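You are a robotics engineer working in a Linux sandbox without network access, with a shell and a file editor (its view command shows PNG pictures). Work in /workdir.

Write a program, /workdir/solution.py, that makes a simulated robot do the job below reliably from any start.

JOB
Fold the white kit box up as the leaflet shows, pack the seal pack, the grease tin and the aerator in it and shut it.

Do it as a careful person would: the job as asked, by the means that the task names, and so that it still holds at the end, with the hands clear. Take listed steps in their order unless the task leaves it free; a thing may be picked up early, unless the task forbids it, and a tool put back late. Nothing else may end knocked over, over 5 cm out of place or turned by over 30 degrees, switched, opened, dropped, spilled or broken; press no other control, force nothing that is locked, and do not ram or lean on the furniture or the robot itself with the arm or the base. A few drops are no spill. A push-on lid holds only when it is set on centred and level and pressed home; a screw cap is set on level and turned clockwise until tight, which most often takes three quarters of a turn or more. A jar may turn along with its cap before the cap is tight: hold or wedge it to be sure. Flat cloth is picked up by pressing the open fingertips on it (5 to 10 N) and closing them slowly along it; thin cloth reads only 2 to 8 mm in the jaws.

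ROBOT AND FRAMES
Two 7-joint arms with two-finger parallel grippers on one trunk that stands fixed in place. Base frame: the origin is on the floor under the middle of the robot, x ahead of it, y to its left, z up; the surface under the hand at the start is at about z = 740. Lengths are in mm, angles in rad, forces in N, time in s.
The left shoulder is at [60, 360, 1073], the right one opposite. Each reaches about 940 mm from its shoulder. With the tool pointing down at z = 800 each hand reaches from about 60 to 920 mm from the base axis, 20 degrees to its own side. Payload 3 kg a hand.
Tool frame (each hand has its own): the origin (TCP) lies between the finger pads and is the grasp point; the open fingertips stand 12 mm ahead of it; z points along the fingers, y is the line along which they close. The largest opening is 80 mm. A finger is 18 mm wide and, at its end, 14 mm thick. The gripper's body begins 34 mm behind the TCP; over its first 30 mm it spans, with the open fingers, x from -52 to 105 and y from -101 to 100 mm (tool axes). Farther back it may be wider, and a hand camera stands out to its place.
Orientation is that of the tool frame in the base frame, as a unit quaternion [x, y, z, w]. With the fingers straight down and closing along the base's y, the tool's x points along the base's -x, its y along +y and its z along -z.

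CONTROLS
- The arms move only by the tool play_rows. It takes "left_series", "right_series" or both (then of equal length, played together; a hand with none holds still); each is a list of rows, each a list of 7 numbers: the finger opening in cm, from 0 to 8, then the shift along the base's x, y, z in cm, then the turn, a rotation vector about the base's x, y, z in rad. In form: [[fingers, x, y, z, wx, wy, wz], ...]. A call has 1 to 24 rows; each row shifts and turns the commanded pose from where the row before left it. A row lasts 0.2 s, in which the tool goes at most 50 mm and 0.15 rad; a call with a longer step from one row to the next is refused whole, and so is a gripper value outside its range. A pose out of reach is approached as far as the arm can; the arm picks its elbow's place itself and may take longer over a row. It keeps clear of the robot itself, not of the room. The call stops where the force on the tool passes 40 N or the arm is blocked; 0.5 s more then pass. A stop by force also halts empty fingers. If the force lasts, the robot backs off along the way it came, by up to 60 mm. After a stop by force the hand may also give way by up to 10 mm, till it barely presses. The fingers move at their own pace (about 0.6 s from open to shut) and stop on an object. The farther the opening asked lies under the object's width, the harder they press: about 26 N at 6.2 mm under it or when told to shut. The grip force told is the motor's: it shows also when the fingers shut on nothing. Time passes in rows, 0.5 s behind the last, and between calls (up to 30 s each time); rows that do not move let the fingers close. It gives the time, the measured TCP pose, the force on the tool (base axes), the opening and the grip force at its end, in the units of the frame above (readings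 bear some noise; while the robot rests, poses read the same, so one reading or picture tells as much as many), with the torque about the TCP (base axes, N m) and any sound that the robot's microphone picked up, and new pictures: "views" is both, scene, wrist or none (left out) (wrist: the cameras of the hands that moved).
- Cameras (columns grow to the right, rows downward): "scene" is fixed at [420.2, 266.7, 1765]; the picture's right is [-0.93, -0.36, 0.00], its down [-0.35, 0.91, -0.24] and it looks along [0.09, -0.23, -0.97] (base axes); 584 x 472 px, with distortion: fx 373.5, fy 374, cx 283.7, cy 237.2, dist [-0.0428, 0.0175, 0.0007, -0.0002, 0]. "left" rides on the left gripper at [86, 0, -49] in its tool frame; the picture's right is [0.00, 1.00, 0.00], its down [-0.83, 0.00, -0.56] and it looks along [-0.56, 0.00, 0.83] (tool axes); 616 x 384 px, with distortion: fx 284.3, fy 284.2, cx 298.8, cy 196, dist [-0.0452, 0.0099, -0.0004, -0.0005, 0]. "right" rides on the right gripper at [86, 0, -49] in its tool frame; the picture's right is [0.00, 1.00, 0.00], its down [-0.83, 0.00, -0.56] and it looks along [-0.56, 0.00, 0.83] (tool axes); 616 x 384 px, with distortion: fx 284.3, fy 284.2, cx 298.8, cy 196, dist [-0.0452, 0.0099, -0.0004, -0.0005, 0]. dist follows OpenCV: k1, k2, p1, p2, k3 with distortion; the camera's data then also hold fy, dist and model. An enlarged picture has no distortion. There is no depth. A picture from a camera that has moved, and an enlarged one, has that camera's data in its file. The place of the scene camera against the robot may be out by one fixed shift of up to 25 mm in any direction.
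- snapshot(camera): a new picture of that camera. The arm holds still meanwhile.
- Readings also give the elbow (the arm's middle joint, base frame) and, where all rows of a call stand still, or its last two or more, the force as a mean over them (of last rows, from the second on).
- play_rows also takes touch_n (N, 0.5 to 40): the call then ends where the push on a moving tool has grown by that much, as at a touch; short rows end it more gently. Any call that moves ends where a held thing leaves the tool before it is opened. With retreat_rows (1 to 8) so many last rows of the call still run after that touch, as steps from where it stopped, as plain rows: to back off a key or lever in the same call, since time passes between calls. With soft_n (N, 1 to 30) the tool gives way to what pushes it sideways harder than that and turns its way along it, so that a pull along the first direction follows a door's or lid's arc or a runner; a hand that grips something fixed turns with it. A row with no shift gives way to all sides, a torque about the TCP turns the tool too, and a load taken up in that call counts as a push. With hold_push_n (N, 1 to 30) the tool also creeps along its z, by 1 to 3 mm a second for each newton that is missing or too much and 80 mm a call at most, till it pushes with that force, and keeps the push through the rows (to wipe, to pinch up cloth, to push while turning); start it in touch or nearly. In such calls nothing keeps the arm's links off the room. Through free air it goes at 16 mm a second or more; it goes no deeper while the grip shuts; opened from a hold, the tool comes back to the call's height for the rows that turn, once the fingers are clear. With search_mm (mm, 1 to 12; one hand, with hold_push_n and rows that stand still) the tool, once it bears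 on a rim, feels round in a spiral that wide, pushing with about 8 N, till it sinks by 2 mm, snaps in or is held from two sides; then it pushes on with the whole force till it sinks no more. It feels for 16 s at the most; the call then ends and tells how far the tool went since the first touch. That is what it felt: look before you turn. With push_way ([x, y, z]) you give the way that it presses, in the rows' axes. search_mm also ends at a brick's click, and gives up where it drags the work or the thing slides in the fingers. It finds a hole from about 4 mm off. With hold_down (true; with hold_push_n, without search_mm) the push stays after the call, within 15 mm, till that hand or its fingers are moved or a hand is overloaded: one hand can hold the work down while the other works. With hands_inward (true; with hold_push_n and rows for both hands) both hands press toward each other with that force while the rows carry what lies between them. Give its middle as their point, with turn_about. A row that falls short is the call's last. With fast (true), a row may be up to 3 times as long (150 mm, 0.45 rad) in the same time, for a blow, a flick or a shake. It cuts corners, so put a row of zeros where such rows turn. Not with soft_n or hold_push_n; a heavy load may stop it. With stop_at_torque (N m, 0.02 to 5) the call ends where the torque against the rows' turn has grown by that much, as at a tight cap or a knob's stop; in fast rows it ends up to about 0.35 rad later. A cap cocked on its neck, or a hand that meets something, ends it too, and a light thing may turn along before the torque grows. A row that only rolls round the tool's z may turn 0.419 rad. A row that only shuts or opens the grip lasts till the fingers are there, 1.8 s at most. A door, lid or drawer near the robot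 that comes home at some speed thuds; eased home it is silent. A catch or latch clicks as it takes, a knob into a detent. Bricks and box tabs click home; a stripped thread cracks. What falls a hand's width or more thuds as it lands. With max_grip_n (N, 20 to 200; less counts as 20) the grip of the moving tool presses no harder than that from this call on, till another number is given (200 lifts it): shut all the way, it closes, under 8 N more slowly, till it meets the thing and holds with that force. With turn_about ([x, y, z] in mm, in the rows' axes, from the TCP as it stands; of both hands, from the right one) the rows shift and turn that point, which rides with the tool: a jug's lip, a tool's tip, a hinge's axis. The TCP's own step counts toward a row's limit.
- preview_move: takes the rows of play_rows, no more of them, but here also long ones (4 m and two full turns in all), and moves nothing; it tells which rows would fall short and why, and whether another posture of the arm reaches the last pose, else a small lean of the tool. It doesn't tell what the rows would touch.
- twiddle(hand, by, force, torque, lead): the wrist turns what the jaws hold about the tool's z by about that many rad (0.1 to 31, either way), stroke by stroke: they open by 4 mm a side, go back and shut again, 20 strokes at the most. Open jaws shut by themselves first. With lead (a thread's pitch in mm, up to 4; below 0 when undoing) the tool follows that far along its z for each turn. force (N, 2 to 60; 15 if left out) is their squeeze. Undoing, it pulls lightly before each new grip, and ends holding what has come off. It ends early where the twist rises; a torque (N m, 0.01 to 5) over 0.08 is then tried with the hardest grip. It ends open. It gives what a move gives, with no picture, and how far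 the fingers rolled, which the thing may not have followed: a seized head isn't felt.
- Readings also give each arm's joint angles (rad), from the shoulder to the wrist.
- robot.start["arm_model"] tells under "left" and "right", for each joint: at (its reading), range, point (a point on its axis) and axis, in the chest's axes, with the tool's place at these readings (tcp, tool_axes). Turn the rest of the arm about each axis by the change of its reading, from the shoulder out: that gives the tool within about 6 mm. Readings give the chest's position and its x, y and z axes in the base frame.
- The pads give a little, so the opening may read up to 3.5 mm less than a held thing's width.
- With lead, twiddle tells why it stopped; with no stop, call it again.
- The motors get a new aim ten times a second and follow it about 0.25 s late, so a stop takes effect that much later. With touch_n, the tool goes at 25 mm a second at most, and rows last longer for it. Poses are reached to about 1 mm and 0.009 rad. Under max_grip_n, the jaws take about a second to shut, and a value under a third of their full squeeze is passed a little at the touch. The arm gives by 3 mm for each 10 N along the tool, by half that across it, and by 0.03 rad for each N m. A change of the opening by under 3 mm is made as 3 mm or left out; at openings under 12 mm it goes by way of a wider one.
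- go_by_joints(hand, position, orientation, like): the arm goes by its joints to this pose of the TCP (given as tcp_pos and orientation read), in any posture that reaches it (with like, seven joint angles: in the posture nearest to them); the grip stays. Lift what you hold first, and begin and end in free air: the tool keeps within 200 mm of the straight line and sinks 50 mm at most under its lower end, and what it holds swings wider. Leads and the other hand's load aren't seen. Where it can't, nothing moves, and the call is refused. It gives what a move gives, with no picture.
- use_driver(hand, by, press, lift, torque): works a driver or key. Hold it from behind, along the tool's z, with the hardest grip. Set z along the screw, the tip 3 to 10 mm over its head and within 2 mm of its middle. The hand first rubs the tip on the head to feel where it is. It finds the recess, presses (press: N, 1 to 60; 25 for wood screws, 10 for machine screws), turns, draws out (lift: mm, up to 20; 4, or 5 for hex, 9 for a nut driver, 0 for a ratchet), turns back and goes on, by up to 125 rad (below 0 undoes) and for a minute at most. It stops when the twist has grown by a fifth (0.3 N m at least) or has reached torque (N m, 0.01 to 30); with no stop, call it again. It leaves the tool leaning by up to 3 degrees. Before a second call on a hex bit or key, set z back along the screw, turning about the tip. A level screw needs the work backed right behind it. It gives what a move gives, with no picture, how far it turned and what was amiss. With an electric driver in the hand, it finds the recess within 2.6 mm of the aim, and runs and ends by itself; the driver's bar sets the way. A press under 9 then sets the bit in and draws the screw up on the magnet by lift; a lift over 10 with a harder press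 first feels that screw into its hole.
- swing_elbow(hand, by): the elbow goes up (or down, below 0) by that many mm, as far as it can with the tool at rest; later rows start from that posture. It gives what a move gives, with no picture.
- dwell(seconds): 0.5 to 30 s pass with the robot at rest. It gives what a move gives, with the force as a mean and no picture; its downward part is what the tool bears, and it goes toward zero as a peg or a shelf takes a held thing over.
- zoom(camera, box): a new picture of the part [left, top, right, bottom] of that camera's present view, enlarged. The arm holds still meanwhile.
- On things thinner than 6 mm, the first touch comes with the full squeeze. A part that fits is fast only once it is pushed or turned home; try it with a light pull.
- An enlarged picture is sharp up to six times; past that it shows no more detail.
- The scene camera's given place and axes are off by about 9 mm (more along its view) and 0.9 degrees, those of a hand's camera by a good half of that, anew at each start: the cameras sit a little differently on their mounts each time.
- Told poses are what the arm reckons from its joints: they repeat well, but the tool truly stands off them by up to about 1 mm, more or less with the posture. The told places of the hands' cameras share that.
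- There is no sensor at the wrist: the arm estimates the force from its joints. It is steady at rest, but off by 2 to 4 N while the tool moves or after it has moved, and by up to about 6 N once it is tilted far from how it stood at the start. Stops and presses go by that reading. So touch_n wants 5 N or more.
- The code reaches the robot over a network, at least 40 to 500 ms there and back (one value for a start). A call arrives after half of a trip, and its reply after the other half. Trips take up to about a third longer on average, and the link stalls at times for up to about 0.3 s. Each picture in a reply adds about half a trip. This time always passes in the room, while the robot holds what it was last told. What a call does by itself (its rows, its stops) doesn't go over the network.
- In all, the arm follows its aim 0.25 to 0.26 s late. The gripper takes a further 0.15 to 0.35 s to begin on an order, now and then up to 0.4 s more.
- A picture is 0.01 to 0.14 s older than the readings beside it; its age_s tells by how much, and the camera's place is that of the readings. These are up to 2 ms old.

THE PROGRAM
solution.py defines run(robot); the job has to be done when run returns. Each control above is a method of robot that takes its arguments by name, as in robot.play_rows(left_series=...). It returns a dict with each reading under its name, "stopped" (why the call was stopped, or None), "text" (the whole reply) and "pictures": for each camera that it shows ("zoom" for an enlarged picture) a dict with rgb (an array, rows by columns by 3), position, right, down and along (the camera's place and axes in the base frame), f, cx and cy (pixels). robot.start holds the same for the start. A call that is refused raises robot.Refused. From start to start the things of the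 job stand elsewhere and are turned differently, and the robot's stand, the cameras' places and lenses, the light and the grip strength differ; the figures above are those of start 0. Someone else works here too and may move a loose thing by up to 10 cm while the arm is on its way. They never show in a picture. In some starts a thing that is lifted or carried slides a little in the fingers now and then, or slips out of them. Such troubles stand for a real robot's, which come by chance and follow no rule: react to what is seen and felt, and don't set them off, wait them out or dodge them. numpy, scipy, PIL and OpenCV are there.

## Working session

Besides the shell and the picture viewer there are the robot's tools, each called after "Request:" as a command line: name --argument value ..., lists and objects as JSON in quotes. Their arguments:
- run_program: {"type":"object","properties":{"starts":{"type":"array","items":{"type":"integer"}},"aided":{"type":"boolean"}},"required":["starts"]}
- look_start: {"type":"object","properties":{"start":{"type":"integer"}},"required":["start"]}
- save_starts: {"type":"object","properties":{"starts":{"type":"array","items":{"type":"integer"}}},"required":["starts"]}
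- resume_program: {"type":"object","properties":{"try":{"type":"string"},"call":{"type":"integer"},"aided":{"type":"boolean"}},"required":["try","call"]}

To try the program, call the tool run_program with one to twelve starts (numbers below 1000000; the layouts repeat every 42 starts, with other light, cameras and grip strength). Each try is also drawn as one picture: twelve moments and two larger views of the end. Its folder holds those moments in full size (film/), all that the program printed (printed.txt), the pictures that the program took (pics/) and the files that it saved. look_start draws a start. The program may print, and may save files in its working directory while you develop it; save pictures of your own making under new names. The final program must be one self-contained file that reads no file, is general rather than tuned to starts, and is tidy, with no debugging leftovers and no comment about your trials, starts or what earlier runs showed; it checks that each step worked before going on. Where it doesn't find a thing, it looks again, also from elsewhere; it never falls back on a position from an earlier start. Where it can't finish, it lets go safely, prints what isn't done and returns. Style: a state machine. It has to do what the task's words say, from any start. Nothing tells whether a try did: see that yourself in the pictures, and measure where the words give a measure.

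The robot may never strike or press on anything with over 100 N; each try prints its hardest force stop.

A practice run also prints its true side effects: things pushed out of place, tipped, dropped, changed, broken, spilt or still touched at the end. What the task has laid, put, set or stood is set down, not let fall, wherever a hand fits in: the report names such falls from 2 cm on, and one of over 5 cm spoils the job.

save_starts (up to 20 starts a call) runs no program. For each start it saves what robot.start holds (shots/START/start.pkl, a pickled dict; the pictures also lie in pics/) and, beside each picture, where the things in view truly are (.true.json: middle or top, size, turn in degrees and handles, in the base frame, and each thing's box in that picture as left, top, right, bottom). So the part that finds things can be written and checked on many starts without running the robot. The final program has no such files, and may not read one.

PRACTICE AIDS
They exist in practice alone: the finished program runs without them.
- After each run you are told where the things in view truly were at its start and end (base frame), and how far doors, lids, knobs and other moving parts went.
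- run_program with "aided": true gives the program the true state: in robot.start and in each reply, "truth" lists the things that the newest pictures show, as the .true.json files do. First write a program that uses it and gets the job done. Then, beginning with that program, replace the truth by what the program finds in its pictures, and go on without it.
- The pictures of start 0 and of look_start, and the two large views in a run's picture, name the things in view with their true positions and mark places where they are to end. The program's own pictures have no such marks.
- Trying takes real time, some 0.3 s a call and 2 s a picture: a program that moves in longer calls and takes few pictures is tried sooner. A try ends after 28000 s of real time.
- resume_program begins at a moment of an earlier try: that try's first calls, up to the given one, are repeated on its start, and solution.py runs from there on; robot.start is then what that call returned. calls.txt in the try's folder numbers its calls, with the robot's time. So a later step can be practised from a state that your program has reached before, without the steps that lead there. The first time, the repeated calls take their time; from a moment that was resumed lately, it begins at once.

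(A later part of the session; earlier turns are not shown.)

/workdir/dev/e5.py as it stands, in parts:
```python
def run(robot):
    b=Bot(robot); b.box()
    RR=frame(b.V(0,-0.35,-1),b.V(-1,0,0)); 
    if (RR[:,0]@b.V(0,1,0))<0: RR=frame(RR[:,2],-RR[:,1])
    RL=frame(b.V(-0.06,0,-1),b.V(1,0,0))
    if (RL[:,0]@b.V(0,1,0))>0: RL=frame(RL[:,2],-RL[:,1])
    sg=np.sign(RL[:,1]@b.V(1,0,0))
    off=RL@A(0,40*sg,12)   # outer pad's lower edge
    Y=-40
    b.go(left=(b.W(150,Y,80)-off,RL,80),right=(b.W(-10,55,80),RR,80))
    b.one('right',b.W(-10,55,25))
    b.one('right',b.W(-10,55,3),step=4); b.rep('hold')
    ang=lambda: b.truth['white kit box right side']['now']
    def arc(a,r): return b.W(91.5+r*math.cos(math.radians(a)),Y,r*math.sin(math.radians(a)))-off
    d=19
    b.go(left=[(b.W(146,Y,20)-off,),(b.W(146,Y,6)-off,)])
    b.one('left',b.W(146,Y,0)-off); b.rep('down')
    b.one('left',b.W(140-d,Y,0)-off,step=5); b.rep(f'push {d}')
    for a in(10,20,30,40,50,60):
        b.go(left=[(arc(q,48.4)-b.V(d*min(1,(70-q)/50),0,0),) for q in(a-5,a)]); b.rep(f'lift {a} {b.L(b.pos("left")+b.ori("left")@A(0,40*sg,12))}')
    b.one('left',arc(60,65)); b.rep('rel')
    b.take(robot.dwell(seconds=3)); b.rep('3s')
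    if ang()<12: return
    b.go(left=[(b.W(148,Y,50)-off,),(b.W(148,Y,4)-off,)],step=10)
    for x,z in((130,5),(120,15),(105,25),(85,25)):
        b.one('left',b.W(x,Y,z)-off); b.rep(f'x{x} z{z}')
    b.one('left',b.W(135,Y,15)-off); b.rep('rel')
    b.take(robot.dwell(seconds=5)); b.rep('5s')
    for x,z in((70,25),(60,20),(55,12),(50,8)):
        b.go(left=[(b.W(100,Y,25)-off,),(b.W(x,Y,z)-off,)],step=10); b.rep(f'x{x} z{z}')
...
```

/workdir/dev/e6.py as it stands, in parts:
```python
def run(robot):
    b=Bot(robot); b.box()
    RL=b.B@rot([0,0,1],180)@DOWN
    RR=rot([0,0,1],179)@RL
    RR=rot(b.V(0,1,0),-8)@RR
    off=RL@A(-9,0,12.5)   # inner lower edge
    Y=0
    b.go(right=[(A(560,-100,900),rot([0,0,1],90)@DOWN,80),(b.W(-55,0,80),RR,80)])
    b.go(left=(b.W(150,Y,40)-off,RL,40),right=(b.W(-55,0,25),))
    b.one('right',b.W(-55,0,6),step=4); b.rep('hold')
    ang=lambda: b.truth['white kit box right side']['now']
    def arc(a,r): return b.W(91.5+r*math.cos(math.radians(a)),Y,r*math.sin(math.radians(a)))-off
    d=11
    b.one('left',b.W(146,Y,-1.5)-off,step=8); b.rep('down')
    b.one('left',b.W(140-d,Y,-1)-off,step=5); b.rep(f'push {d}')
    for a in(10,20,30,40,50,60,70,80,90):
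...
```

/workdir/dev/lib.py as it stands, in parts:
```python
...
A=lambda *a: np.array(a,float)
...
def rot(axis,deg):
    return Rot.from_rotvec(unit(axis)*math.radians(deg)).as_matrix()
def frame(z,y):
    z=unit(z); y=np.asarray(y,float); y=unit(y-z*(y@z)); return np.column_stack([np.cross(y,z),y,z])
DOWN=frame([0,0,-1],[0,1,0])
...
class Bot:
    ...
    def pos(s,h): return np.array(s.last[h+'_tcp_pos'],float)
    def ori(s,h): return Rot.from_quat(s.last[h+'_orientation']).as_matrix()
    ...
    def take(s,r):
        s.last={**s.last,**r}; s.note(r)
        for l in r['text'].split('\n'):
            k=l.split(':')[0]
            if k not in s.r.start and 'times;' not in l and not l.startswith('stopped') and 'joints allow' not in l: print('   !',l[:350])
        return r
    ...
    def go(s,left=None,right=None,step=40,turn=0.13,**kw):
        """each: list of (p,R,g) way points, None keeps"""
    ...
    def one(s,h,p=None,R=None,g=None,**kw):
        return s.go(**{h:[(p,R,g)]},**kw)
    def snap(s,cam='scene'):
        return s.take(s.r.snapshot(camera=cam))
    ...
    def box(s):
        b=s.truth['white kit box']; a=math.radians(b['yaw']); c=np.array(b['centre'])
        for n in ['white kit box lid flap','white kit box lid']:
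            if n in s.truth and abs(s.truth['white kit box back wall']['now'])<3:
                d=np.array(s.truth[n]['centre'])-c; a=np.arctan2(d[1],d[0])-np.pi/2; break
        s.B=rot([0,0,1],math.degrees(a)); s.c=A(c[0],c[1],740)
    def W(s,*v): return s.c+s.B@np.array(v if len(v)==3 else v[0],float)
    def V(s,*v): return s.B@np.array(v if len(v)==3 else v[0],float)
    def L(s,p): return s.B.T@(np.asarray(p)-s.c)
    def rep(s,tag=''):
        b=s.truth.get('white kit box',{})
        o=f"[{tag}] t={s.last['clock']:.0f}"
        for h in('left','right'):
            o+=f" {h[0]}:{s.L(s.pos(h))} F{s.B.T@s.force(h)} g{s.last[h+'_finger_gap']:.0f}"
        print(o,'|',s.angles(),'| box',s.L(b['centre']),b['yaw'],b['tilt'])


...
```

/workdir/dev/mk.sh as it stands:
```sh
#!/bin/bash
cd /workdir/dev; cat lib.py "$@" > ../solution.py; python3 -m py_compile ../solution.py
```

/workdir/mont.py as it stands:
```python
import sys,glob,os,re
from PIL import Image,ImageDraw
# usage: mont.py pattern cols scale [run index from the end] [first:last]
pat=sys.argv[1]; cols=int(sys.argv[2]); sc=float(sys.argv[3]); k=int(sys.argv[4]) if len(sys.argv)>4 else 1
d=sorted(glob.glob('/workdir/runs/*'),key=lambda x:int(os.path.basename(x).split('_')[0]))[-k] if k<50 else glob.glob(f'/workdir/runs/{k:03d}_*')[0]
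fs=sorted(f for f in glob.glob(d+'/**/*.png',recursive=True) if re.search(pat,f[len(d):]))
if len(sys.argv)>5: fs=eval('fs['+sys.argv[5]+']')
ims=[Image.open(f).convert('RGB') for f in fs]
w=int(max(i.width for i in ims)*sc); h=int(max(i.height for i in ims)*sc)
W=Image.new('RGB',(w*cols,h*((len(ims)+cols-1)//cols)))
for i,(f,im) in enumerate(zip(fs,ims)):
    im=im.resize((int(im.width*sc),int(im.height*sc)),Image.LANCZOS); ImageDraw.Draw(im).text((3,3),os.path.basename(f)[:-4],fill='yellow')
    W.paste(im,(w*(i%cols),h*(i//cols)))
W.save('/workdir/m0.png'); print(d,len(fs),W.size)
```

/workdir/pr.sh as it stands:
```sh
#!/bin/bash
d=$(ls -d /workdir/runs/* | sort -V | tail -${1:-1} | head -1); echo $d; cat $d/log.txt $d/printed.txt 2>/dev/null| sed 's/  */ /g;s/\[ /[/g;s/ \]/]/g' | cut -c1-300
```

Request:
resume_program --try "015_start16" --call 8 --aided true

```text
start 16: the program ran to its end; ended at 19 s after 2 calls; force stops 0; side effects: kit box is still touched; kit box right side is still touched; picture: runs/016_start16/film.png
truly, at the start (base frame, mm): white kit box middle [595.0, 16.0, 741.0], turned 179.0 degrees; seal pack middle [482.0, 419.0, 750.0], turned -103.0 degrees; white kit box inside top [595.0, 14.0, 743.0], turned 179.0 degrees; grease tin middle [461.0, 301.0, 750.0], turned -56.0 degrees; aerator middle [447.0, -335.0, 749.0], turned -102.0 degrees; white kit box back wall middle [592.0, -105.0, 741.0], turned to -0.0 degrees (shut 90.0, open 0.0); white kit box right back ear middle [477.0, -102.0, 741.0], turned to 0.0 degrees (shut 90.0, open 0.0); white kit box right side middle [480.0, 18.0, 741.0], turned to 0.0 degrees (shut 90.0, open 0.0); white kit box lid middle [590.0, -221.0, 741.0], turned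 to 0.0 degrees (shut 90.0, open 0.0); white kit box left back ear middle [708.0, -107.0, 741.0], turned to 0.0 degrees (shut 90.0, open 0.0); white kit box right lid wing middle [484.0, -221.0, 741.0], turned to 0.0 degrees (shut 90.0, open 0.0); white kit box left side middle [711.0, 13.0, 741.0], turned to 0.0 degrees (shut 90.0, open 0.0); white kit box left lid wing middle [695.0, -226.0, 741.0], turned to 0.0 degrees (shut 90.0, open 0.0); white kit box front wall middle [598.0, 136.0, 741.0], turned to -0.0 degrees (shut 90.0, open 0.0); white kit box right front ear middle [483.0, 141.0, 741.0], turned to -0.0 degrees (shut 90.0, open 0.0); white kit box lid flap middle [587.0, -332.0, 741.0], turned to 0.0 degrees (shut 90.0, open 0.0)
truly, at the end (base frame, mm): white kit box middle [598.0, 17.0, 741.0], turned 178.0 degrees; seal pack middle [482.0, 419.0, 750.0], turned -103.0 degrees; white kit box inside top [598.0, 15.0, 743.0], turned 178.0 degrees; grease tin middle [461.0, 301.0, 750.0], turned -56.0 degrees; white kit box right side middle [483.0, 20.0, 743.0], turned to 4.1 degrees (shut 90.0, open 0.0); white kit box left side middle [714.0, 14.0, 742.0], turned to 0.0 degrees (shut 90.0, open 0.0); white kit box right back ear middle [480.0, -100.0, 743.0], turned to 0.0 degrees (shut 90.0, open 0.0); white kit box right front ear middle [486.0, 142.0, 743.0], turned to 0.0 degrees (shut 90.0, open 0.0); white kit box front wall middle [602.0, 138.0, 742.0], turned to 0.0 degrees (shut 90.0, open 0.0); white kit box back wall middle [595.0, -104.0, 741.0], turned to 0.0 degrees (shut 90.0, open 0.0); white kit box left front ear middle [717.0, 136.0, 742.0], turned to 0.0 degrees (shut 90.0, open 0.0); white kit box wall top middle [602.0, 165.0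, 742.0], turned to -0.0 degrees (shut 90.0, open 0.0); white kit box inner wall middle [603.0, 192.0, 742.0], turned to -0.0 degrees (shut 90.0, open 0.0); leaflet middle [886.0, 29.0, 873.0], turned -103.0 degrees; white kit box right lid wing middle [486.0, -220.0, 742.0], turned to 0.0 degrees (shut 90.0, open 0.0); white kit box lid middle [592.0, -219.0, 742.0], turned to -0.0 degrees (shut 90.0, open 0.0)
truly, parts that move: white kit box back wall turns from 90 (shut) to 0 (open) degrees: -0 at the start, -0 to -0 on the way, 0 at the end; white kit box right back ear turns from 90 (shut) to 0 (open) degrees: 0 at the start, 0 to 0 on the way, 0 at the end; white kit box right side turns from 90 (shut) to 0 (open) degrees: 0 at the start, 0 to 4.1 on the way, 4.1 at the end; white kit box lid turns from 90 (shut) to 0 (open) degrees: 0 at the start, 0 to 0 on the way, -0 at the end; white kit box left back ear turns from 90 (shut) to 0 (open) degrees: 0 at the start, 0 to 0 on the way, 0 at the end; white kit box right lid wing turns from 90 (shut) to 0 (open) degrees: 0 at the start, 0 to 0 on the way, 0 at the end; white kit box left side turns from 90 (shut) to 0 (open) degrees: 0 at the start, 0 to 0 on the way, 0 at the end; white kit box left lid wing turns from 90 (shut) to 0 (open) degrees: 0 at the start, 0 to 0 on the way, 0 at the end
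```

```bash
cd /workdir; ./pr.sh | grep -v 'torque\|finger\|chest\|orient'; python3 mont.py 'pics/.*scene' 2 1
```

```text
/workdir/runs/016_start16
clock: 17.2
left_tcp_pos: [450.4, 20.1, 757.3]
left_contact_force: [-6.7, 0.2, -3.1]
left_joint angles: [0.609, 0.536, 0.087, 2.286, -0.133, 0.328, 0.782]
left_elbow: [246.0, 220.9, 1303.0]
left hand out of reach, approached as far as the arm can: row 2 (row 2: the arm would meet the other arm; short by 3.0 mm and 0.0 rad)
right_tcp_pos: [652.6, 16.6, 756.1]
right_contact_force: [1.8, -0.2, 15.7]
right_joint angles: [0.237, 1.026, 0.414, 1.377, -0.361, 0.929, -2.379]
right_elbow: [353.0, -255.0, 1171.9]
left joints allow a turn about the tool's z of: [0.0, -0.698]
left hand would fall short: row 1, 2, 3, 4, 5 (row 1: the arm would meet the other arm; short by 6.0 mm and 0.0 rad; no clear posture reaches the last pose from here; it does with the tool turned by [-0.262, 0.0, 0.0] rad about the base axes)
dict_keys(['stopped', 'text', 'left hand would fall short', 'truth', 'pictures'])
clock: 18.5
left_tcp_pos: [450.4, 20.1, 757.4]
left_contact_force: [-6.5, 0.1, -3.0]
left_joint angles: [0.609, 0.536, 0.087, 2.286, -0.133, 0.328, 0.782]
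left_elbow: [246.0, 220.9, 1303.0]
left hand out of reach, approached as far as the arm can: row 1 (row 1: the arm would meet the other arm; short by 6.0 mm and 0.0 rad)
right_tcp_pos: [652.7, 16.6, 756.1]
right_contact_force: [2.0, 0.0, 15.5]
right_joint angles: [0.237, 1.026, 0.414, 1.377, -0.361, 0.929, -2.379]
right_elbow: [353.0, -255.0, 1171.9]
left joints allow a turn about the tool's z of: [0.0, -0.698]
/workdir/runs/016_start16 1 (1168, 472)
```

View /workdir/m0.png

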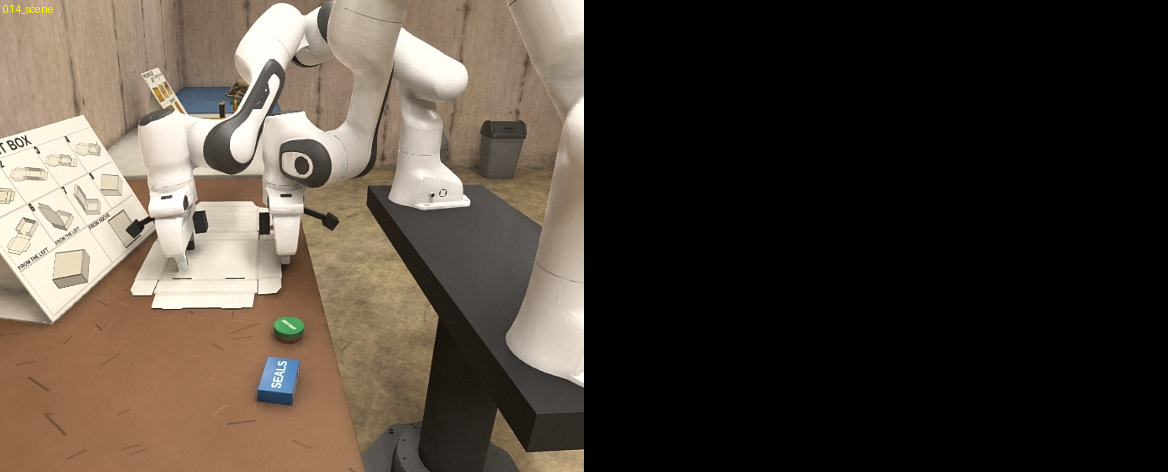

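```bash
cd /workdir/dev; python3 - <<'E'
s=open('e6.py').read()
s=s.replace('''    RR=rot([0,0,1],179)@RL
    RR=rot(b.V(0,1,0),-8)@RR
''','''    RR=frame(b.V(0,-0.4,-1),b.V(1,0,0)); 
    if (RR[:,0]@b.V(0,1,0))<0: RR=frame(RR[:,2],-RR[:,1])
''').replace("Y=0","Y=20").replace("(b.W(-55,0,80),RR,80)","(b.W(-45,30,80),RR,60)").replace("-55,0,","-45,30,")
s=s.replace("b.one('right',b.W(-45,30,25)); b.one('right',b.W(-110,0,25));  b.one('right',b.W(-80,0,25)); b.one('right',b.W(-80,0,10),step=4)",
"b.one('right',b.W(-45,30,25)); b.one('right',b.W(-45,90,25)); b.one('right',b.W(-45,90,10),step=4); Y=-40")
open('e6.py','w').write(s)
E
./mk.sh e6.py
```

```text
(no output)
```

Request:
run_program --starts '[16]' --aided true

```text
start 16: the program ran to its end; ended at 15 s after 7 calls; force stops 0; side effects: kit box is still touched; picture: runs/017_start16/film.png
truly, at the start (base frame, mm): white kit box middle [595.0, 16.0, 741.0], turned 179.0 degrees; seal pack middle [482.0, 419.0, 750.0], turned -103.0 degrees; white kit box inside top [595.0, 14.0, 743.0], turned 179.0 degrees; grease tin middle [461.0, 301.0, 750.0], turned -56.0 degrees; aerator middle [447.0, -335.0, 749.0], turned -102.0 degrees; white kit box back wall middle [592.0, -105.0, 741.0], turned to -0.0 degrees (shut 90.0, open 0.0); white kit box right back ear middle [477.0, -102.0, 741.0], turned to 0.0 degrees (shut 90.0, open 0.0); white kit box right side middle [480.0, 18.0, 741.0], turned to 0.0 degrees (shut 90.0, open 0.0); white kit box lid middle [590.0, -221.0, 741.0], turned to 0.0 degrees (shut 90.0, open 0.0); white kit box left back ear middle [708.0, -107.0, 741.0], turned to 0.0 degrees (shut 90.0, open 0.0); white kit box right lid wing middle [484.0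, -221.0, 741.0], turned to 0.0 degrees (shut 90.0, open 0.0); white kit box left side middle [711.0, 13.0, 741.0], turned to 0.0 degrees (shut 90.0, open 0.0); white kit box left lid wing middle [695.0, -226.0, 741.0], turned to 0.0 degrees (shut 90.0, open 0.0); white kit box front wall middle [598.0, 136.0, 741.0], turned to -0.0 degrees (shut 90.0, open 0.0); white kit box right front ear middle [483.0, 141.0, 741.0], turned to -0.0 degrees (shut 90.0, open 0.0); white kit box lid flap middle [587.0, -332.0, 741.0], turned to 0.0 degrees (shut 90.0, open 0.0)
truly, at the end (base frame, mm): white kit box middle [596.0, 16.0, 741.0], turned 179.0 degrees; seal pack middle [482.0, 419.0, 750.0], turned -103.0 degrees; white kit box inside top [596.0, 14.0, 743.0], turned 179.0 degrees; grease tin middle [461.0, 301.0, 750.0], turned -56.0 degrees; white kit box right side middle [480.0, 19.0, 742.0], turned to 0.0 degrees (shut 90.0, open 0.0); white kit box left side middle [712.0, 13.0, 742.0], turned to 0.0 degrees (shut 90.0, open 0.0); white kit box back wall middle [593.0, -105.0, 741.0], turned to 0.0 degrees (shut 90.0, open 0.0); white kit box right back ear middle [478.0, -102.0, 742.0], turned to 0.0 degrees (shut 90.0, open 0.0); white kit box left back ear middle [709.0, -107.0, 742.0], turned to 0.0 degrees (shut 90.0, open 0.0); white kit box right front ear middle [483.0, 141.0, 742.0], turned to 0.0 degrees (shut 90.0, open 0.0); white kit box front wall middle [599.0, 137.0, 742.0], turned to 0.0 degrees (shut 90.0, open 0.0); white kit box left front ear middle [714.0, 136.0, 742.0], turned to 0.0 degrees (shut 90.0, open 0.0); white kit box wall top middle [600.0, 164.0, 742.0], turned to -0.0 degrees (shut 90.0, open 0.0); white kit box inner wall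 middle [600.0, 191.0, 742.0], turned to -0.0 degrees (shut 90.0, open 0.0); white kit box lid middle [590.0, -220.0, 742.0], turned to -0.0 degrees (shut 90.0, open 0.0); white kit box left lid wing middle [696.0, -226.0, 742.0], turned to 0.0 degrees (shut 90.0, open 0.0)
truly, parts that move: white kit box back wall turns from 90 (shut) to 0 (open) degrees: -0 at the start, -0 to -0 on the way, 0 at the end; white kit box right back ear turns from 90 (shut) to 0 (open) degrees: 0 at the start, 0 to 0 on the way, 0 at the end; white kit box right side turns from 90 (shut) to 0 (open) degrees: 0 at the start, 0 to 0 on the way, 0 at the end; white kit box lid turns from 90 (shut) to 0 (open) degrees: 0 at the start, 0 to 0 on the way, -0 at the end; white kit box left back ear turns from 90 (shut) to 0 (open) degrees: 0 at the start, 0 to 0 on the way, 0 at the end; white kit box right lid wing turns from 90 (shut) to 0 (open) degrees: 0 at the start, 0 to 0 on the way, 0 at the end; white kit box left side turns from 90 (shut) to 0 (open) degrees: 0 at the start, 0 to 0 on the way, 0 at the end; white kit box left lid wing turns from 90 (shut) to 0 (open) degrees: 0 at the start, 0 to 0 on the way, 0 at the end
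```

```bash
cd /workdir; ./pr.sh
```

```text
/workdir/runs/017_start16
[hold] t=9 l:[159.4 20.7 52.4] F[0.8 -1. 1.4] g40 r:[-45.3 30.2 17.4] F[5.5 3.8 21.1] g60 | | box [-1. -0. 1.] 179.0 0
[down] t=11 l:[155.6 20.9 12.8] F[2.7 0.2 4.8] g40 r:[-45.5 30.1 17.4] F[4.4 3.3 20.5] g60 | | box [-1. -0. 1.] 179.0 0
 ! left hand out of reach, approached as far as the arm can: row 1 (row 1: the arm would meet the other arm; short by 4.0 mm and 0.0 rad)
[push 11] t=12 l:[155.7 20.9 12.8] F[2.6 0.3 5.] g40 r:[-45.6 30.1 17.4] F[4.4 3.3 20.7] g60 | | box [-1. -0. 1.] 179.0 0
[lift 10 [145.4 20.5 5.7]] t=14 l:[154.4 20.5 18.2] F[1.8 -1.5 0.8] g40 r:[-45.6 30. 17.4] F[4.9 3.7 21.4] g60 | | box [-1. -0. 1.] 179.0 0
 ! left hand out of reach, approached as far as the arm can: row 1 (row 1: the arm would meet the other arm; short by 3.0 mm and 0.0 rad)
[lift 20 [145.6 20.4 5.9]] t=15 l:[154.6 20.4 18.4] F[2.1 -1.7 1.] g40 r:[-45.7 30. 17.4] F[4.3 3.3 20.8] g60 | | box [-1. -0. 1.] 179.0 0
```

```bash
cd /workdir/dev; python3 - <<'E'
s=open('e5.py').read()
i=s.index("    def arc"); j=s.index("    b.take(robot.dwell(seconds=3))")
s=s[:i]+'''    def hx():
        t=b.truth['white kit box right side']; p=b.L(t['pivot']); ax=b.B.T@np.array(t['axis']); return p[0]+(Y-p[1])*ax[0]/ax[1]
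    def arc(a,r): return b.W(hx()+r*math.cos(math.radians(a)),Y,r*math.sin(math.radians(a)))-off
    d=9
    b.go(left=[(b.W(146,Y,20)-off,),(b.W(146,Y,6)-off,)])
    b.one('left',b.W(146,Y,0)-off); b.rep('down')
    for k in range(2): b.one('left',arc(0,48.4-d),step=5); b.rep(f'push {d}')
    for a in(8,16,24,32,40,50,60,70,80):
        b.go(left=[(arc(q,48.4-d),) for q in(a-4,a)]); b.rep(f'lift {a} {b.L(b.pos("left")+b.ori("left")@A(0,40*sg,12))} {hx():.1f}')
        if a>10 and ang()<4: return
    b.one('left',arc(70,65)); b.rep('rel')
'''+s[j:]
s=s.replace("b.V(-0.06,0,-1)","b.V(-0.045,0,-1)")
open('e5.py','w').write(s)
E
./mk.sh e5.py
```

```text
(no output)
```

Request:
run_program --starts '[16]' --aided true

```text
start 16: the program ran to its end; ended at 15 s after 10 calls; force stops 0; side effects: kit box is still touched; picture: runs/018_start16/film.png
truly, at the start (base frame, mm): white kit box middle [595.0, 16.0, 741.0], turned 179.0 degrees; seal pack middle [482.0, 419.0, 750.0], turned -103.0 degrees; white kit box inside top [595.0, 14.0, 743.0], turned 179.0 degrees; grease tin middle [461.0, 301.0, 750.0], turned -56.0 degrees; aerator middle [447.0, -335.0, 749.0], turned -102.0 degrees; white kit box back wall middle [592.0, -105.0, 741.0], turned to -0.0 degrees (shut 90.0, open 0.0); white kit box right back ear middle [477.0, -102.0, 741.0], turned to 0.0 degrees (shut 90.0, open 0.0); white kit box right side middle [480.0, 18.0, 741.0], turned to 0.0 degrees (shut 90.0, open 0.0); white kit box lid middle [590.0, -221.0, 741.0], turned to 0.0 degrees (shut 90.0, open 0.0); white kit box left back ear middle [708.0, -107.0, 741.0], turned to 0.0 degrees (shut 90.0, open 0.0); white kit box right lid wing middle [484.0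, -221.0, 741.0], turned to 0.0 degrees (shut 90.0, open 0.0); white kit box left side middle [711.0, 13.0, 741.0], turned to 0.0 degrees (shut 90.0, open 0.0); white kit box left lid wing middle [695.0, -226.0, 741.0], turned to 0.0 degrees (shut 90.0, open 0.0); white kit box front wall middle [598.0, 136.0, 741.0], turned to -0.0 degrees (shut 90.0, open 0.0); white kit box right front ear middle [483.0, 141.0, 741.0], turned to -0.0 degrees (shut 90.0, open 0.0); white kit box lid flap middle [587.0, -332.0, 741.0], turned to 0.0 degrees (shut 90.0, open 0.0)
truly, at the end (base frame, mm): white kit box middle [607.0, 13.0, 741.0], turned 176.0 degrees; seal pack middle [482.0, 419.0, 750.0], turned -103.0 degrees; white kit box inside top [607.0, 11.0, 743.0], turned 176.0 degrees; grease tin middle [461.0, 301.0, 750.0], turned -56.0 degrees; white kit box right side middle [492.0, 21.0, 742.0], turned to 0.0 degrees (shut 90.0, open 0.0); white kit box back wall middle [599.0, -108.0, 742.0], turned to 0.0 degrees (shut 90.0, open 0.0); white kit box right front ear middle [500.0, 143.0, 742.0], turned to 0.0 degrees (shut 90.0, open 0.0); white kit box left side middle [722.0, 5.0, 742.0], turned to 0.0 degrees (shut 90.0, open 0.0); white kit box front wall middle [616.0, 133.0, 742.0], turned to 0.0 degrees (shut 90.0, open 0.0); white kit box left back ear middle [714.0, -115.0, 742.0], turned to 0.0 degrees (shut 90.0, open 0.0); white kit box right back ear middle [483.0, -99.0, 742.0], turned to 0.1 degrees (shut 90.0, open 0.0); white kit box wall top middle [618.0, 161.0, 742.0], turned to -0.0 degrees (shut 90.0, open 0.0); white kit box inner wall middle [619.0, 187.0, 742.0], turned to -0.0 degrees (shut 90.0, open 0.0); white kit box lid middle [590.0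, -223.0, 742.0], turned to -0.0 degrees (shut 90.0, open 0.0); white kit box left front ear middle [731.0, 127.0, 742.0], turned to 0.0 degrees (shut 90.0, open 0.0); white kit box left lid wing middle [696.0, -234.0, 742.0], turned to 0.0 degrees (shut 90.0, open 0.0)
truly, parts that move: white kit box back wall turns from 90 (shut) to 0 (open) degrees: -0 at the start, -0 to -0 on the way, 0 at the end; white kit box right back ear turns from 90 (shut) to 0 (open) degrees: 0 at the start, 0 to 0.1 on the way, 0.1 at the end; white kit box right side turns from 90 (shut) to 0 (open) degrees: 0 at the start, 0 to 7.5 on the way, 0 at the end; white kit box lid turns from 90 (shut) to 0 (open) degrees: 0 at the start, 0 to 0 on the way, -0 at the end; white kit box left back ear turns from 90 (shut) to 0 (open) degrees: 0 at the start, 0 to 0 on the way, 0 at the end; white kit box right lid wing turns from 90 (shut) to 0 (open) degrees: 0 at the start, 0 to 0 on the way, 0 at the end; white kit box left side turns from 90 (shut) to 0 (open) degrees: 0 at the start, 0 to 0 on the way, 0 at the end; white kit box left lid wing turns from 90 (shut) to 0 (open) degrees: 0 at the start, 0 to 0 on the way, 0 at the end
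```

```bash
cd /workdir; ./pr.sh
```

```text
/workdir/runs/018_start16
[hold] t=7 l:[111.7 -39.5 93.7] F[0.3 -0.8 -1.7] g80 r:[-10.8 54.9 17.2] F[7.5 5.1 32.6] g80 | | box [-1. -0. 1.] 179.0 0
[down] t=9 l:[106.8 -39.4 14.9] F[0.3 -1.9 1.9] g80 r:[-11.1 54.8 17.2] F[6.4 4.4 32.] g80 | | box [-1. -0. 1.] 179.0 0
[push 9] t=11 l:[95.2 -40. 14.7] F[12.9 -3.3 5.2] g80 r:[-12.9 55. 17.2] F[1.6 3.2 30.1] g80 | | box [-4. -0.1 1.] 178.0 0
[push 9] t=12 l:[93.5 -40.3 14.6] F[15.6 -4.1 6.2] g80 r:[-14. 55.2 17.2] F[-1.3 2.5 28.5] g80 | | box [-5. 0.9 1.] 178.0 0
[lift 8 [130.2 -41.4 3.3] 83.4] t=13 l:[90.7 -41. 16.6] F[15. -3.5 -2.4] g80 r:[-15.8 55.6 17.1] F[-4.4 2. 27.8] g80 | rs=2 | box [-8. 0.8 1.] 177.0 0
[lift 16 [127.9 -42. 7.5] 81.0] t=14 l:[88.3 -41.5 20.7] F[16.3 -4.2 -2.1] g80 r:[-16.8 55.8 17.2] F[-7.2 1.9 27.] g80 | rs=8 | box [-9. 0.8 1.] 177.0 0
[lift 24 [116.9 -40. 16.4] 77.2] t=15 l:[77.4 -39.9 30.1] F[0.5 -0.5 -0.9] g80 r:[-17.8 56.6 17.2] F[-8.5 3.2 26.] g79 | | box [-12.1 2.7 1.] 176.0 0
```

```bash
cd /workdir/dev; cat > e8.py <<'E'
def run(robot):
    b=Bot(robot); b.box()
    R0=b.B@rot([0,0,1],180)@DOWN
    RL=R0; RR=R0
    oL=RL@A(-9,0,12.5); oR=RR@A(9,0,12.5)
    Y=0
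    def both(x,z): return dict(left=(b.W(x,Y,z)-oL,),right=(b.W(-x,Y,z)-oR,))
    def path(pts): return dict(left=[(b.W(x,Y,z)-oL,) for x,z in pts],right=[(b.W(-x,Y,z)-oR,) for x,z in pts])
    def arc(a,r): return (91.5+r*math.cos(math.radians(a)),r*math.sin(math.radians(a)))
    b.go(right=(b.W(-146,Y,100)-oR,RR,50))
    b.go(left=(b.W(146,Y,100)-oL,RL,50))
    b.go(**both(146,10))
    b.go(**both(146,-1.5),step=6); b.rep('down')
    b.go(**both(140-7,-1),step=4); b.rep('sq')
    b.go(**both(140-7,6),step=4); b.rep('up')
    d=14
    b.go(**both(140-d,6),step=4); b.rep('sq')
    ang=lambda: b.truth['white kit box right side']['now']
    for a in(16,24,32,40,50,60,70,80):
        b.go(**path([arc(q,48.4-d) for q in(a-4,a)])); b.rep(f'lift {a}')
        if a>20 and ang()<4: return
        if a>=40: d-=1.5
    b.snap()
    b.go(**both(*arc(75,70))); b.rep('rel')
    b.take(robot.dwell(seconds=5)); b.rep('5s')
E
./mk.sh e8.py
```

```text
(no output)
```

Request:
run_program --starts '[16]' --aided true

```text
start 16: the program ran to its end; ended at 14 s after 9 calls; force stops 0; side effects: none; picture: runs/019_start16/film.png
truly, at the start (base frame, mm): white kit box middle [595.0, 16.0, 741.0], turned 179.0 degrees; seal pack middle [482.0, 419.0, 750.0], turned -103.0 degrees; white kit box inside top [595.0, 14.0, 743.0], turned 179.0 degrees; grease tin middle [461.0, 301.0, 750.0], turned -56.0 degrees; aerator middle [447.0, -335.0, 749.0], turned -102.0 degrees; white kit box back wall middle [592.0, -105.0, 741.0], turned to -0.0 degrees (shut 90.0, open 0.0); white kit box right back ear middle [477.0, -102.0, 741.0], turned to 0.0 degrees (shut 90.0, open 0.0); white kit box right side middle [480.0, 18.0, 741.0], turned to 0.0 degrees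 (shut 90.0, open 0.0); white kit box lid middle [590.0, -221.0, 741.0], turned to 0.0 degrees (shut 90.0, open 0.0); white kit box left back ear middle [708.0, -107.0, 741.0], turned to 0.0 degrees (shut 90.0, open 0.0); white kit box right lid wing middle [484.0, -221.0, 741.0], turned to 0.0 degrees (shut 90.0, open 0.0); white kit box left side middle [711.0, 13.0, 741.0], turned to 0.0 degrees (shut 90.0, open 0.0); white kit box left lid wing middle [695.0, -226.0, 741.0], turned to 0.0 degrees (shut 90.0, open 0.0); white kit box front wall middle [598.0, 136.0, 741.0], turned to -0.0 degrees (shut 90.0, open 0.0); white kit box right front ear middle [483.0, 141.0, 741.0], turned to -0.0 degrees (shut 90.0, open 0.0); white kit box lid flap middle [587.0, -332.0, 741.0], turned to 0.0 degrees (shut 90.0, open 0.0)
truly, at the end (base frame, mm): white kit box middle [606.0, 11.0, 742.0], turned 177.0 degrees; seal pack middle [482.0, 419.0, 750.0], turned -103.0 degrees; white kit box inside top [606.0, 9.0, 743.0], turned 177.0 degrees; grease tin middle [461.0, 301.0, 750.0], turned -56.0 degrees; white kit box left side middle [722.0, 5.0, 742.0], turned to 0.8 degrees (shut 90.0, open 0.0); white kit box right side middle [491.0, 17.0, 742.0], turned to 0.4 degrees (shut 90.0, open 0.0); white kit box left front ear middle [728.0, 128.0, 742.0], turned to 0.3 degrees (shut 90.0, open 0.0); white kit box right back ear middle [485.0, -103.0, 742.0], turned to 0.2 degrees (shut 90.0, open 0.0); white kit box right front ear middle [497.0, 139.0, 742.0], turned to -0.0 degrees (shut 90.0, open 0.0); white kit box left back ear middle [716.0, -115.0, 742.0], turned to 0.7 degrees (shut 90.0, open 0.0); leaflet middle [886.0, 29.0, 873.0], turned -103.0 degrees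; white kit box front wall middle [612.0, 132.0, 742.0], turned to 0.1 degrees (shut 90.0, open 0.0); white kit box back wall middle [600.0, -110.0, 742.0], turned to 0.0 degrees (shut 90.0, open 0.0); white kit box wall top middle [614.0, 159.0, 742.0], turned to 0.3 degrees (shut 90.0, open 0.0); white kit box inner wall middle [615.0, 186.0, 742.0], turned to 0.2 degrees (shut 90.0, open 0.0); white kit box right lid wing middle [489.0, -223.0, 742.0], turned to 0.2 degrees (shut 90.0, open 0.0)
truly, parts that move: white kit box back wall turns from 90 (shut) to 0 (open) degrees: -0 at the start, -0.7 to 0.1 on the way, 0 at the end; white kit box right back ear turns from 90 (shut) to 0 (open) degrees: 0 at the start, 0 to 0.2 on the way, 0.2 at the end; white kit box right side turns from 90 (shut) to 0 (open) degrees: 0 at the start, 0 to 2.8 on the way, 0.4 at the end; white kit box lid turns from 90 (shut) to 0 (open) degrees: 0 at the start, 0 to 0 on the way, 0 at the end; white kit box left back ear turns from 90 (shut) to 0 (open) degrees: 0 at the start, 0 to 0.7 on the way, 0.7 at the end; white kit box right lid wing turns from 90 (shut) to 0 (open) degrees: 0 at the start, 0 to 0.2 on the way, 0.2 at the end; white kit box left side turns from 90 (shut) to 0 (open) degrees: 0 at the start, 0 to 0.8 on the way, 0.8 at the end; white kit box left lid wing turns from 90 (shut) to 0 (open) degrees: 0 at the start, 0 to 0 on the way, 0 at the end
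```

```bash
cd /workdir; ./pr.sh
```

```text
/workdir/runs/019_start16
[down] t=8 l:[155. 1.1 12.7] F[2.2 -3. 6.4] g50 r:[-154.5 0. 12.4] F[0.6 0.5 3.9] g50 | | box [0. 0. 1.] 179.0 0
[sq] t=9 l:[148.5 1. 13.] F[17.3 -5.2 11.5] g50 r:[-147.2 2.1 13.5] F[-16.9 -0.9 -0.3] g50 | | box [1. 1. 2.] 178.0 0
[up] t=10 l:[148.4 1.2 15.1] F[14.1 -1.1 -0.3] g50 r:[-147.3 1.7 20.7] F[-15.3 -0.6 -0.6] g50 | bw=-1 | box [1. 1. 7.] 178.0 1
[sq] t=11 l:[148.3 1.7 13.3] F[30.4 -0.4 -1.3] g50 r:[-146.5 3.8 24.5] F[-31.3 -1.5 0.3] g50 | | box [0.9 3. 8.] 178.0 2
[lift 16] t=13 l:[147.8 1.8 15.5] F[33.9 -0.6 -1.9] g50 r:[-146.7 4.1 28.9] F[-33.9 -1.6 1.2] g50 | rs=3 | box [0.9 3. 10.] 178.0 3
[lift 24] t=14 l:[132.3 1.7 25.9] F[0.3 -1.3 0.] g50 r:[-131.8 -0. 26.5] F[0. -0.8 -1.4] g50 | lbe=1 ls=1 | box [-11.1 4.7 2.] 177.0 0
```

```bash
cd /workdir; ls; ls dev; cat dev/lib.py; cat dev/mk.sh; cat pr.sh; cat mont.py
```

```text
__pycache__
dev
geo.py
m0.png
m1.png
mont.py
pics
pr.sh
runs
shots
solution.py
start0
summ.py
e1.py
e2.py
e3.py
e4.py
e5.py
e6.py
e7.py
e8.py
lay.py
lib.py
mk.sh
ortho.py
import numpy as np, json, math
from scipy.spatial.transform import Rotation as Rot
from PIL import Image
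import cv2
np.set_printoptions(precision=1,suppress=True,linewidth=200)
A=lambda *a: np.array(a,float)
def unit(v):
    v=np.asarray(v,float); return v/np.linalg.norm(v)
def rot(axis,deg):
    return Rot.from_rotvec(unit(axis)*math.radians(deg)).as_matrix()
def frame(z,y):
    z=unit(z); y=np.asarray(y,float); y=unit(y-z*(y@z)); return np.column_stack([np.cross(y,z),y,z])
DOWN=frame([0,0,-1],[0,1,0])
SHORT={'back wall':'bw','lid':'lid','right back ear':'rbe','right lid wing':'rw','left back ear':'lbe','left lid wing':'lw','lid flap':'flap','right side':'rs','left side':'ls','right front ear':'rfe','left front ear':'lfe','inner wall':'iw','front wall':'fw','wall top':'wt'}
class Bot:
    def __init__(s,robot):
        s.r=robot; s.last=robot.start
        s.p={}; s.R={}; s.g={}
        s.truth={}
        for h in('left','right'):
            s.sync(h); s.g[h]=s.last[h+'_finger_gap']
        s.note(robot.start)
    def note(s,r):
        for t in r.get('truth') or []: s.truth[t['name']]=t
    def pos(s,h): return np.array(s.last[h+'_tcp_pos'],float)
    def ori(s,h): return Rot.from_quat(s.last[h+'_orientation']).as_matrix()
    def force(s,h): return np.array(s.last[h+'_contact_force'],float)
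    def sync(s,h):
        s.p[h]=s.pos(h); s.R[h]=s.ori(h)
    def take(s,r):
        s.last={**s.last,**r}; s.note(r)
        for l in r['text'].split('\n'):
            k=l.split(':')[0]
            if k not in s.r.start and 'times;' not in l and not l.startswith('stopped') and 'joints allow' not in l: print('   !',l[:350])
        return r
    def rows(s,h,way,n_list):
        out=[]; p,R,g=s.p[h],s.R[h],s.g[h]
        for (p1,R1,g1),n in zip(way,n_list):
            w=Rot.from_matrix(R1@R.T).as_rotvec()
            for i in range(n):
                out.append([g1/10,*((p1-p)/n/10),*(w/n)])
            p,R,g=p1,R1,g1
        return out
    def go(s,left=None,right=None,step=40,turn=0.13,**kw):
        """each: list of (p,R,g) way points, None keeps"""
        ways={}
        for h,w in(('left',left),('right',right)):
            if w is None: continue
            if isinstance(w,tuple): w=[w]
            p,R,g=s.p[h],s.R[h],s.g[h]; o=[]
            for q in w:
                q=tuple(q)+(None,)*(3-len(q))
                p=p if q[0] is None else np.array(q[0],float); R=R if q[1] is None else q[1]; g=g if q[2] is None else q[2]
                o.append((p,R,g))
            ways[h]=o
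        m=max(len(w) for w in ways.values())
        for w in ways.values(): w+= [w[-1]]*(m-len(w))
        ns=[]
        for i in range(m):
            n=1
            for h,w in ways.items():
                p,R=(s.p[h],s.R[h]) if i==0 else w[i-1][:2]
                n=max(n,math.ceil(np.linalg.norm(w[i][0]-p)/step-1e-6),math.ceil(Rot.from_matrix(w[i][1]@R.T).magnitude()/turn-1e-6))
            ns.append(n)
        rows={h:s.rows(h,w,ns) for h,w in ways.items()}
        N=sum(ns); views=kw.pop('views',None)
        for k in range(0,N,24):
            a={h+'_series':[[float(x) for x in r] for r in rows[h][k:k+24]] for h in rows}
            if views and k+24>=N: a['views']=views
            r=s.take(s.r.play_rows(**a,**kw))
            if r['stopped']:
                print('STOP:',r['stopped'])
                for h in ways: s.sync(h); s.g[h]=ways[h][-1][2]
                return r
        for h,w in ways.items():
            s.p[h],s.R[h],s.g[h]=w[-1]
            if any(k in kw for k in('hold_push_n','soft_n')): s.sync(h)
        return r
    def one(s,h,p=None,R=None,g=None,**kw):
        return s.go(**{h:[(p,R,g)]},**kw)
    def snap(s,cam='scene'):
        return s.take(s.r.snapshot(camera=cam))
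    def angles(s):
        return ' '.join(f"{SHORT[n[14:]]}={t['now']:.0f}" for n,t in s.truth.items() if 'now' in t and n[14:] in SHORT and abs(t['now'])>0.4)
    def box(s):
        b=s.truth['white kit box']; a=math.radians(b['yaw']); c=np.array(b['centre'])
        for n in ['white kit box lid flap','white kit box lid']:
            if n in s.truth and abs(s.truth['white kit box back wall']['now'])<3:
                d=np.array(s.truth[n]['centre'])-c; a=np.arctan2(d[1],d[0])-np.pi/2; break
        s.B=rot([0,0,1],math.degrees(a)); s.c=A(c[0],c[1],740)
    def W(s,*v): return s.c+s.B@np.array(v if len(v)==3 else v[0],float)
    def V(s,*v): return s.B@np.array(v if len(v)==3 else v[0],float)
    def L(s,p): return s.B.T@(np.asarray(p)-s.c)
    def rep(s,tag=''):
        b=s.truth.get('white kit box',{})
        o=f"[{tag}] t={s.last['clock']:.0f}"
        for h in('left','right'):
            o+=f" {h[0]}:{s.L(s.pos(h))} F{s.B.T@s.force(h)} g{s.last[h+'_finger_gap']:.0f}"
        print(o,'|',s.angles(),'| box',s.L(b['centre']),b['yaw'],b['tilt'])


    def look(s,P,cam='scene',mm=90):
        c=s.r.start['pictures'][cam] if cam=='scene' else s.snap(cam)['pictures'][cam]
        d=np.asarray(P)-c['position']; z=d@c['along']; x=d@c['right']/z; y=d@c['down']/z
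        q=1+c['dist'][0]*(x*x+y*y)+c['dist'][1]*(x*x+y*y)**2
        u=c['cx']+c['f']*x*q; v=c['cy']+c['f']*y*q; h=c['f']*mm/z
        H,W=c['rgb'].shape[:2]; hv=h*H/W
        u=min(max(u,h),W-h); v=min(max(v,hv),H-hv)
        return s.take(s.r.zoom(camera=cam,box=[int(u-h),int(v-hv),int(u+h),int(v+hv)]))
_log=open('log.txt','w')
def print(*a):
    _log.write(' '.join(str(x) for x in a)+'\n'); _log.flush()
#!/bin/bash
cd /workdir/dev; cat lib.py "$@" > ../solution.py; python3 -m py_compile ../solution.py
#!/bin/bash
d=$(ls -d /workdir/runs/* | sort -V | tail -${1:-1} | head -1); echo $d; cat $d/log.txt $d/printed.txt 2>/dev/null| sed 's/  */ /g;s/\[ /[/g;s/ \]/]/g' | cut -c1-300
import sys,glob,os,re
from PIL import Image,ImageDraw
# usage: mont.py pattern cols scale [run index from the end] [first:last]
pat=sys.argv[1]; cols=int(sys.argv[2]); sc=float(sys.argv[3]); k=int(sys.argv[4]) if len(sys.argv)>4 else 1
d=sorted(glob.glob('/workdir/runs/*'),key=lambda x:int(os.path.basename(x).split('_')[0]))[-k] if k<50 else glob.glob(f'/workdir/runs/{k:03d}_*')[0]
fs=sorted(f for f in glob.glob(d+'/**/*.png',recursive=True) if re.search(pat,f[len(d):]))
if len(sys.argv)>5: fs=eval('fs['+sys.argv[5]+']')
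ims=[Image.open(f).convert('RGB') for f in fs]
w=int(max(i.width for i in ims)*sc); h=int(max(i.height for i in ims)*sc)
W=Image.new('RGB',(w*cols,h*((len(ims)+cols-1)//cols)))
for i,(f,im) in enumerate(zip(fs,ims)):
    im=im.resize((int(im.width*sc),int(im.height*sc)),Image.LANCZOS); ImageDraw.Draw(im).text((3,3),os.path.basename(f)[:-4],fill='yellow')
    W.paste(im,(w*(i%cols),h*(i//cols)))
W.save('/workdir/m0.png'); print(d,len(fs),W.size)
```

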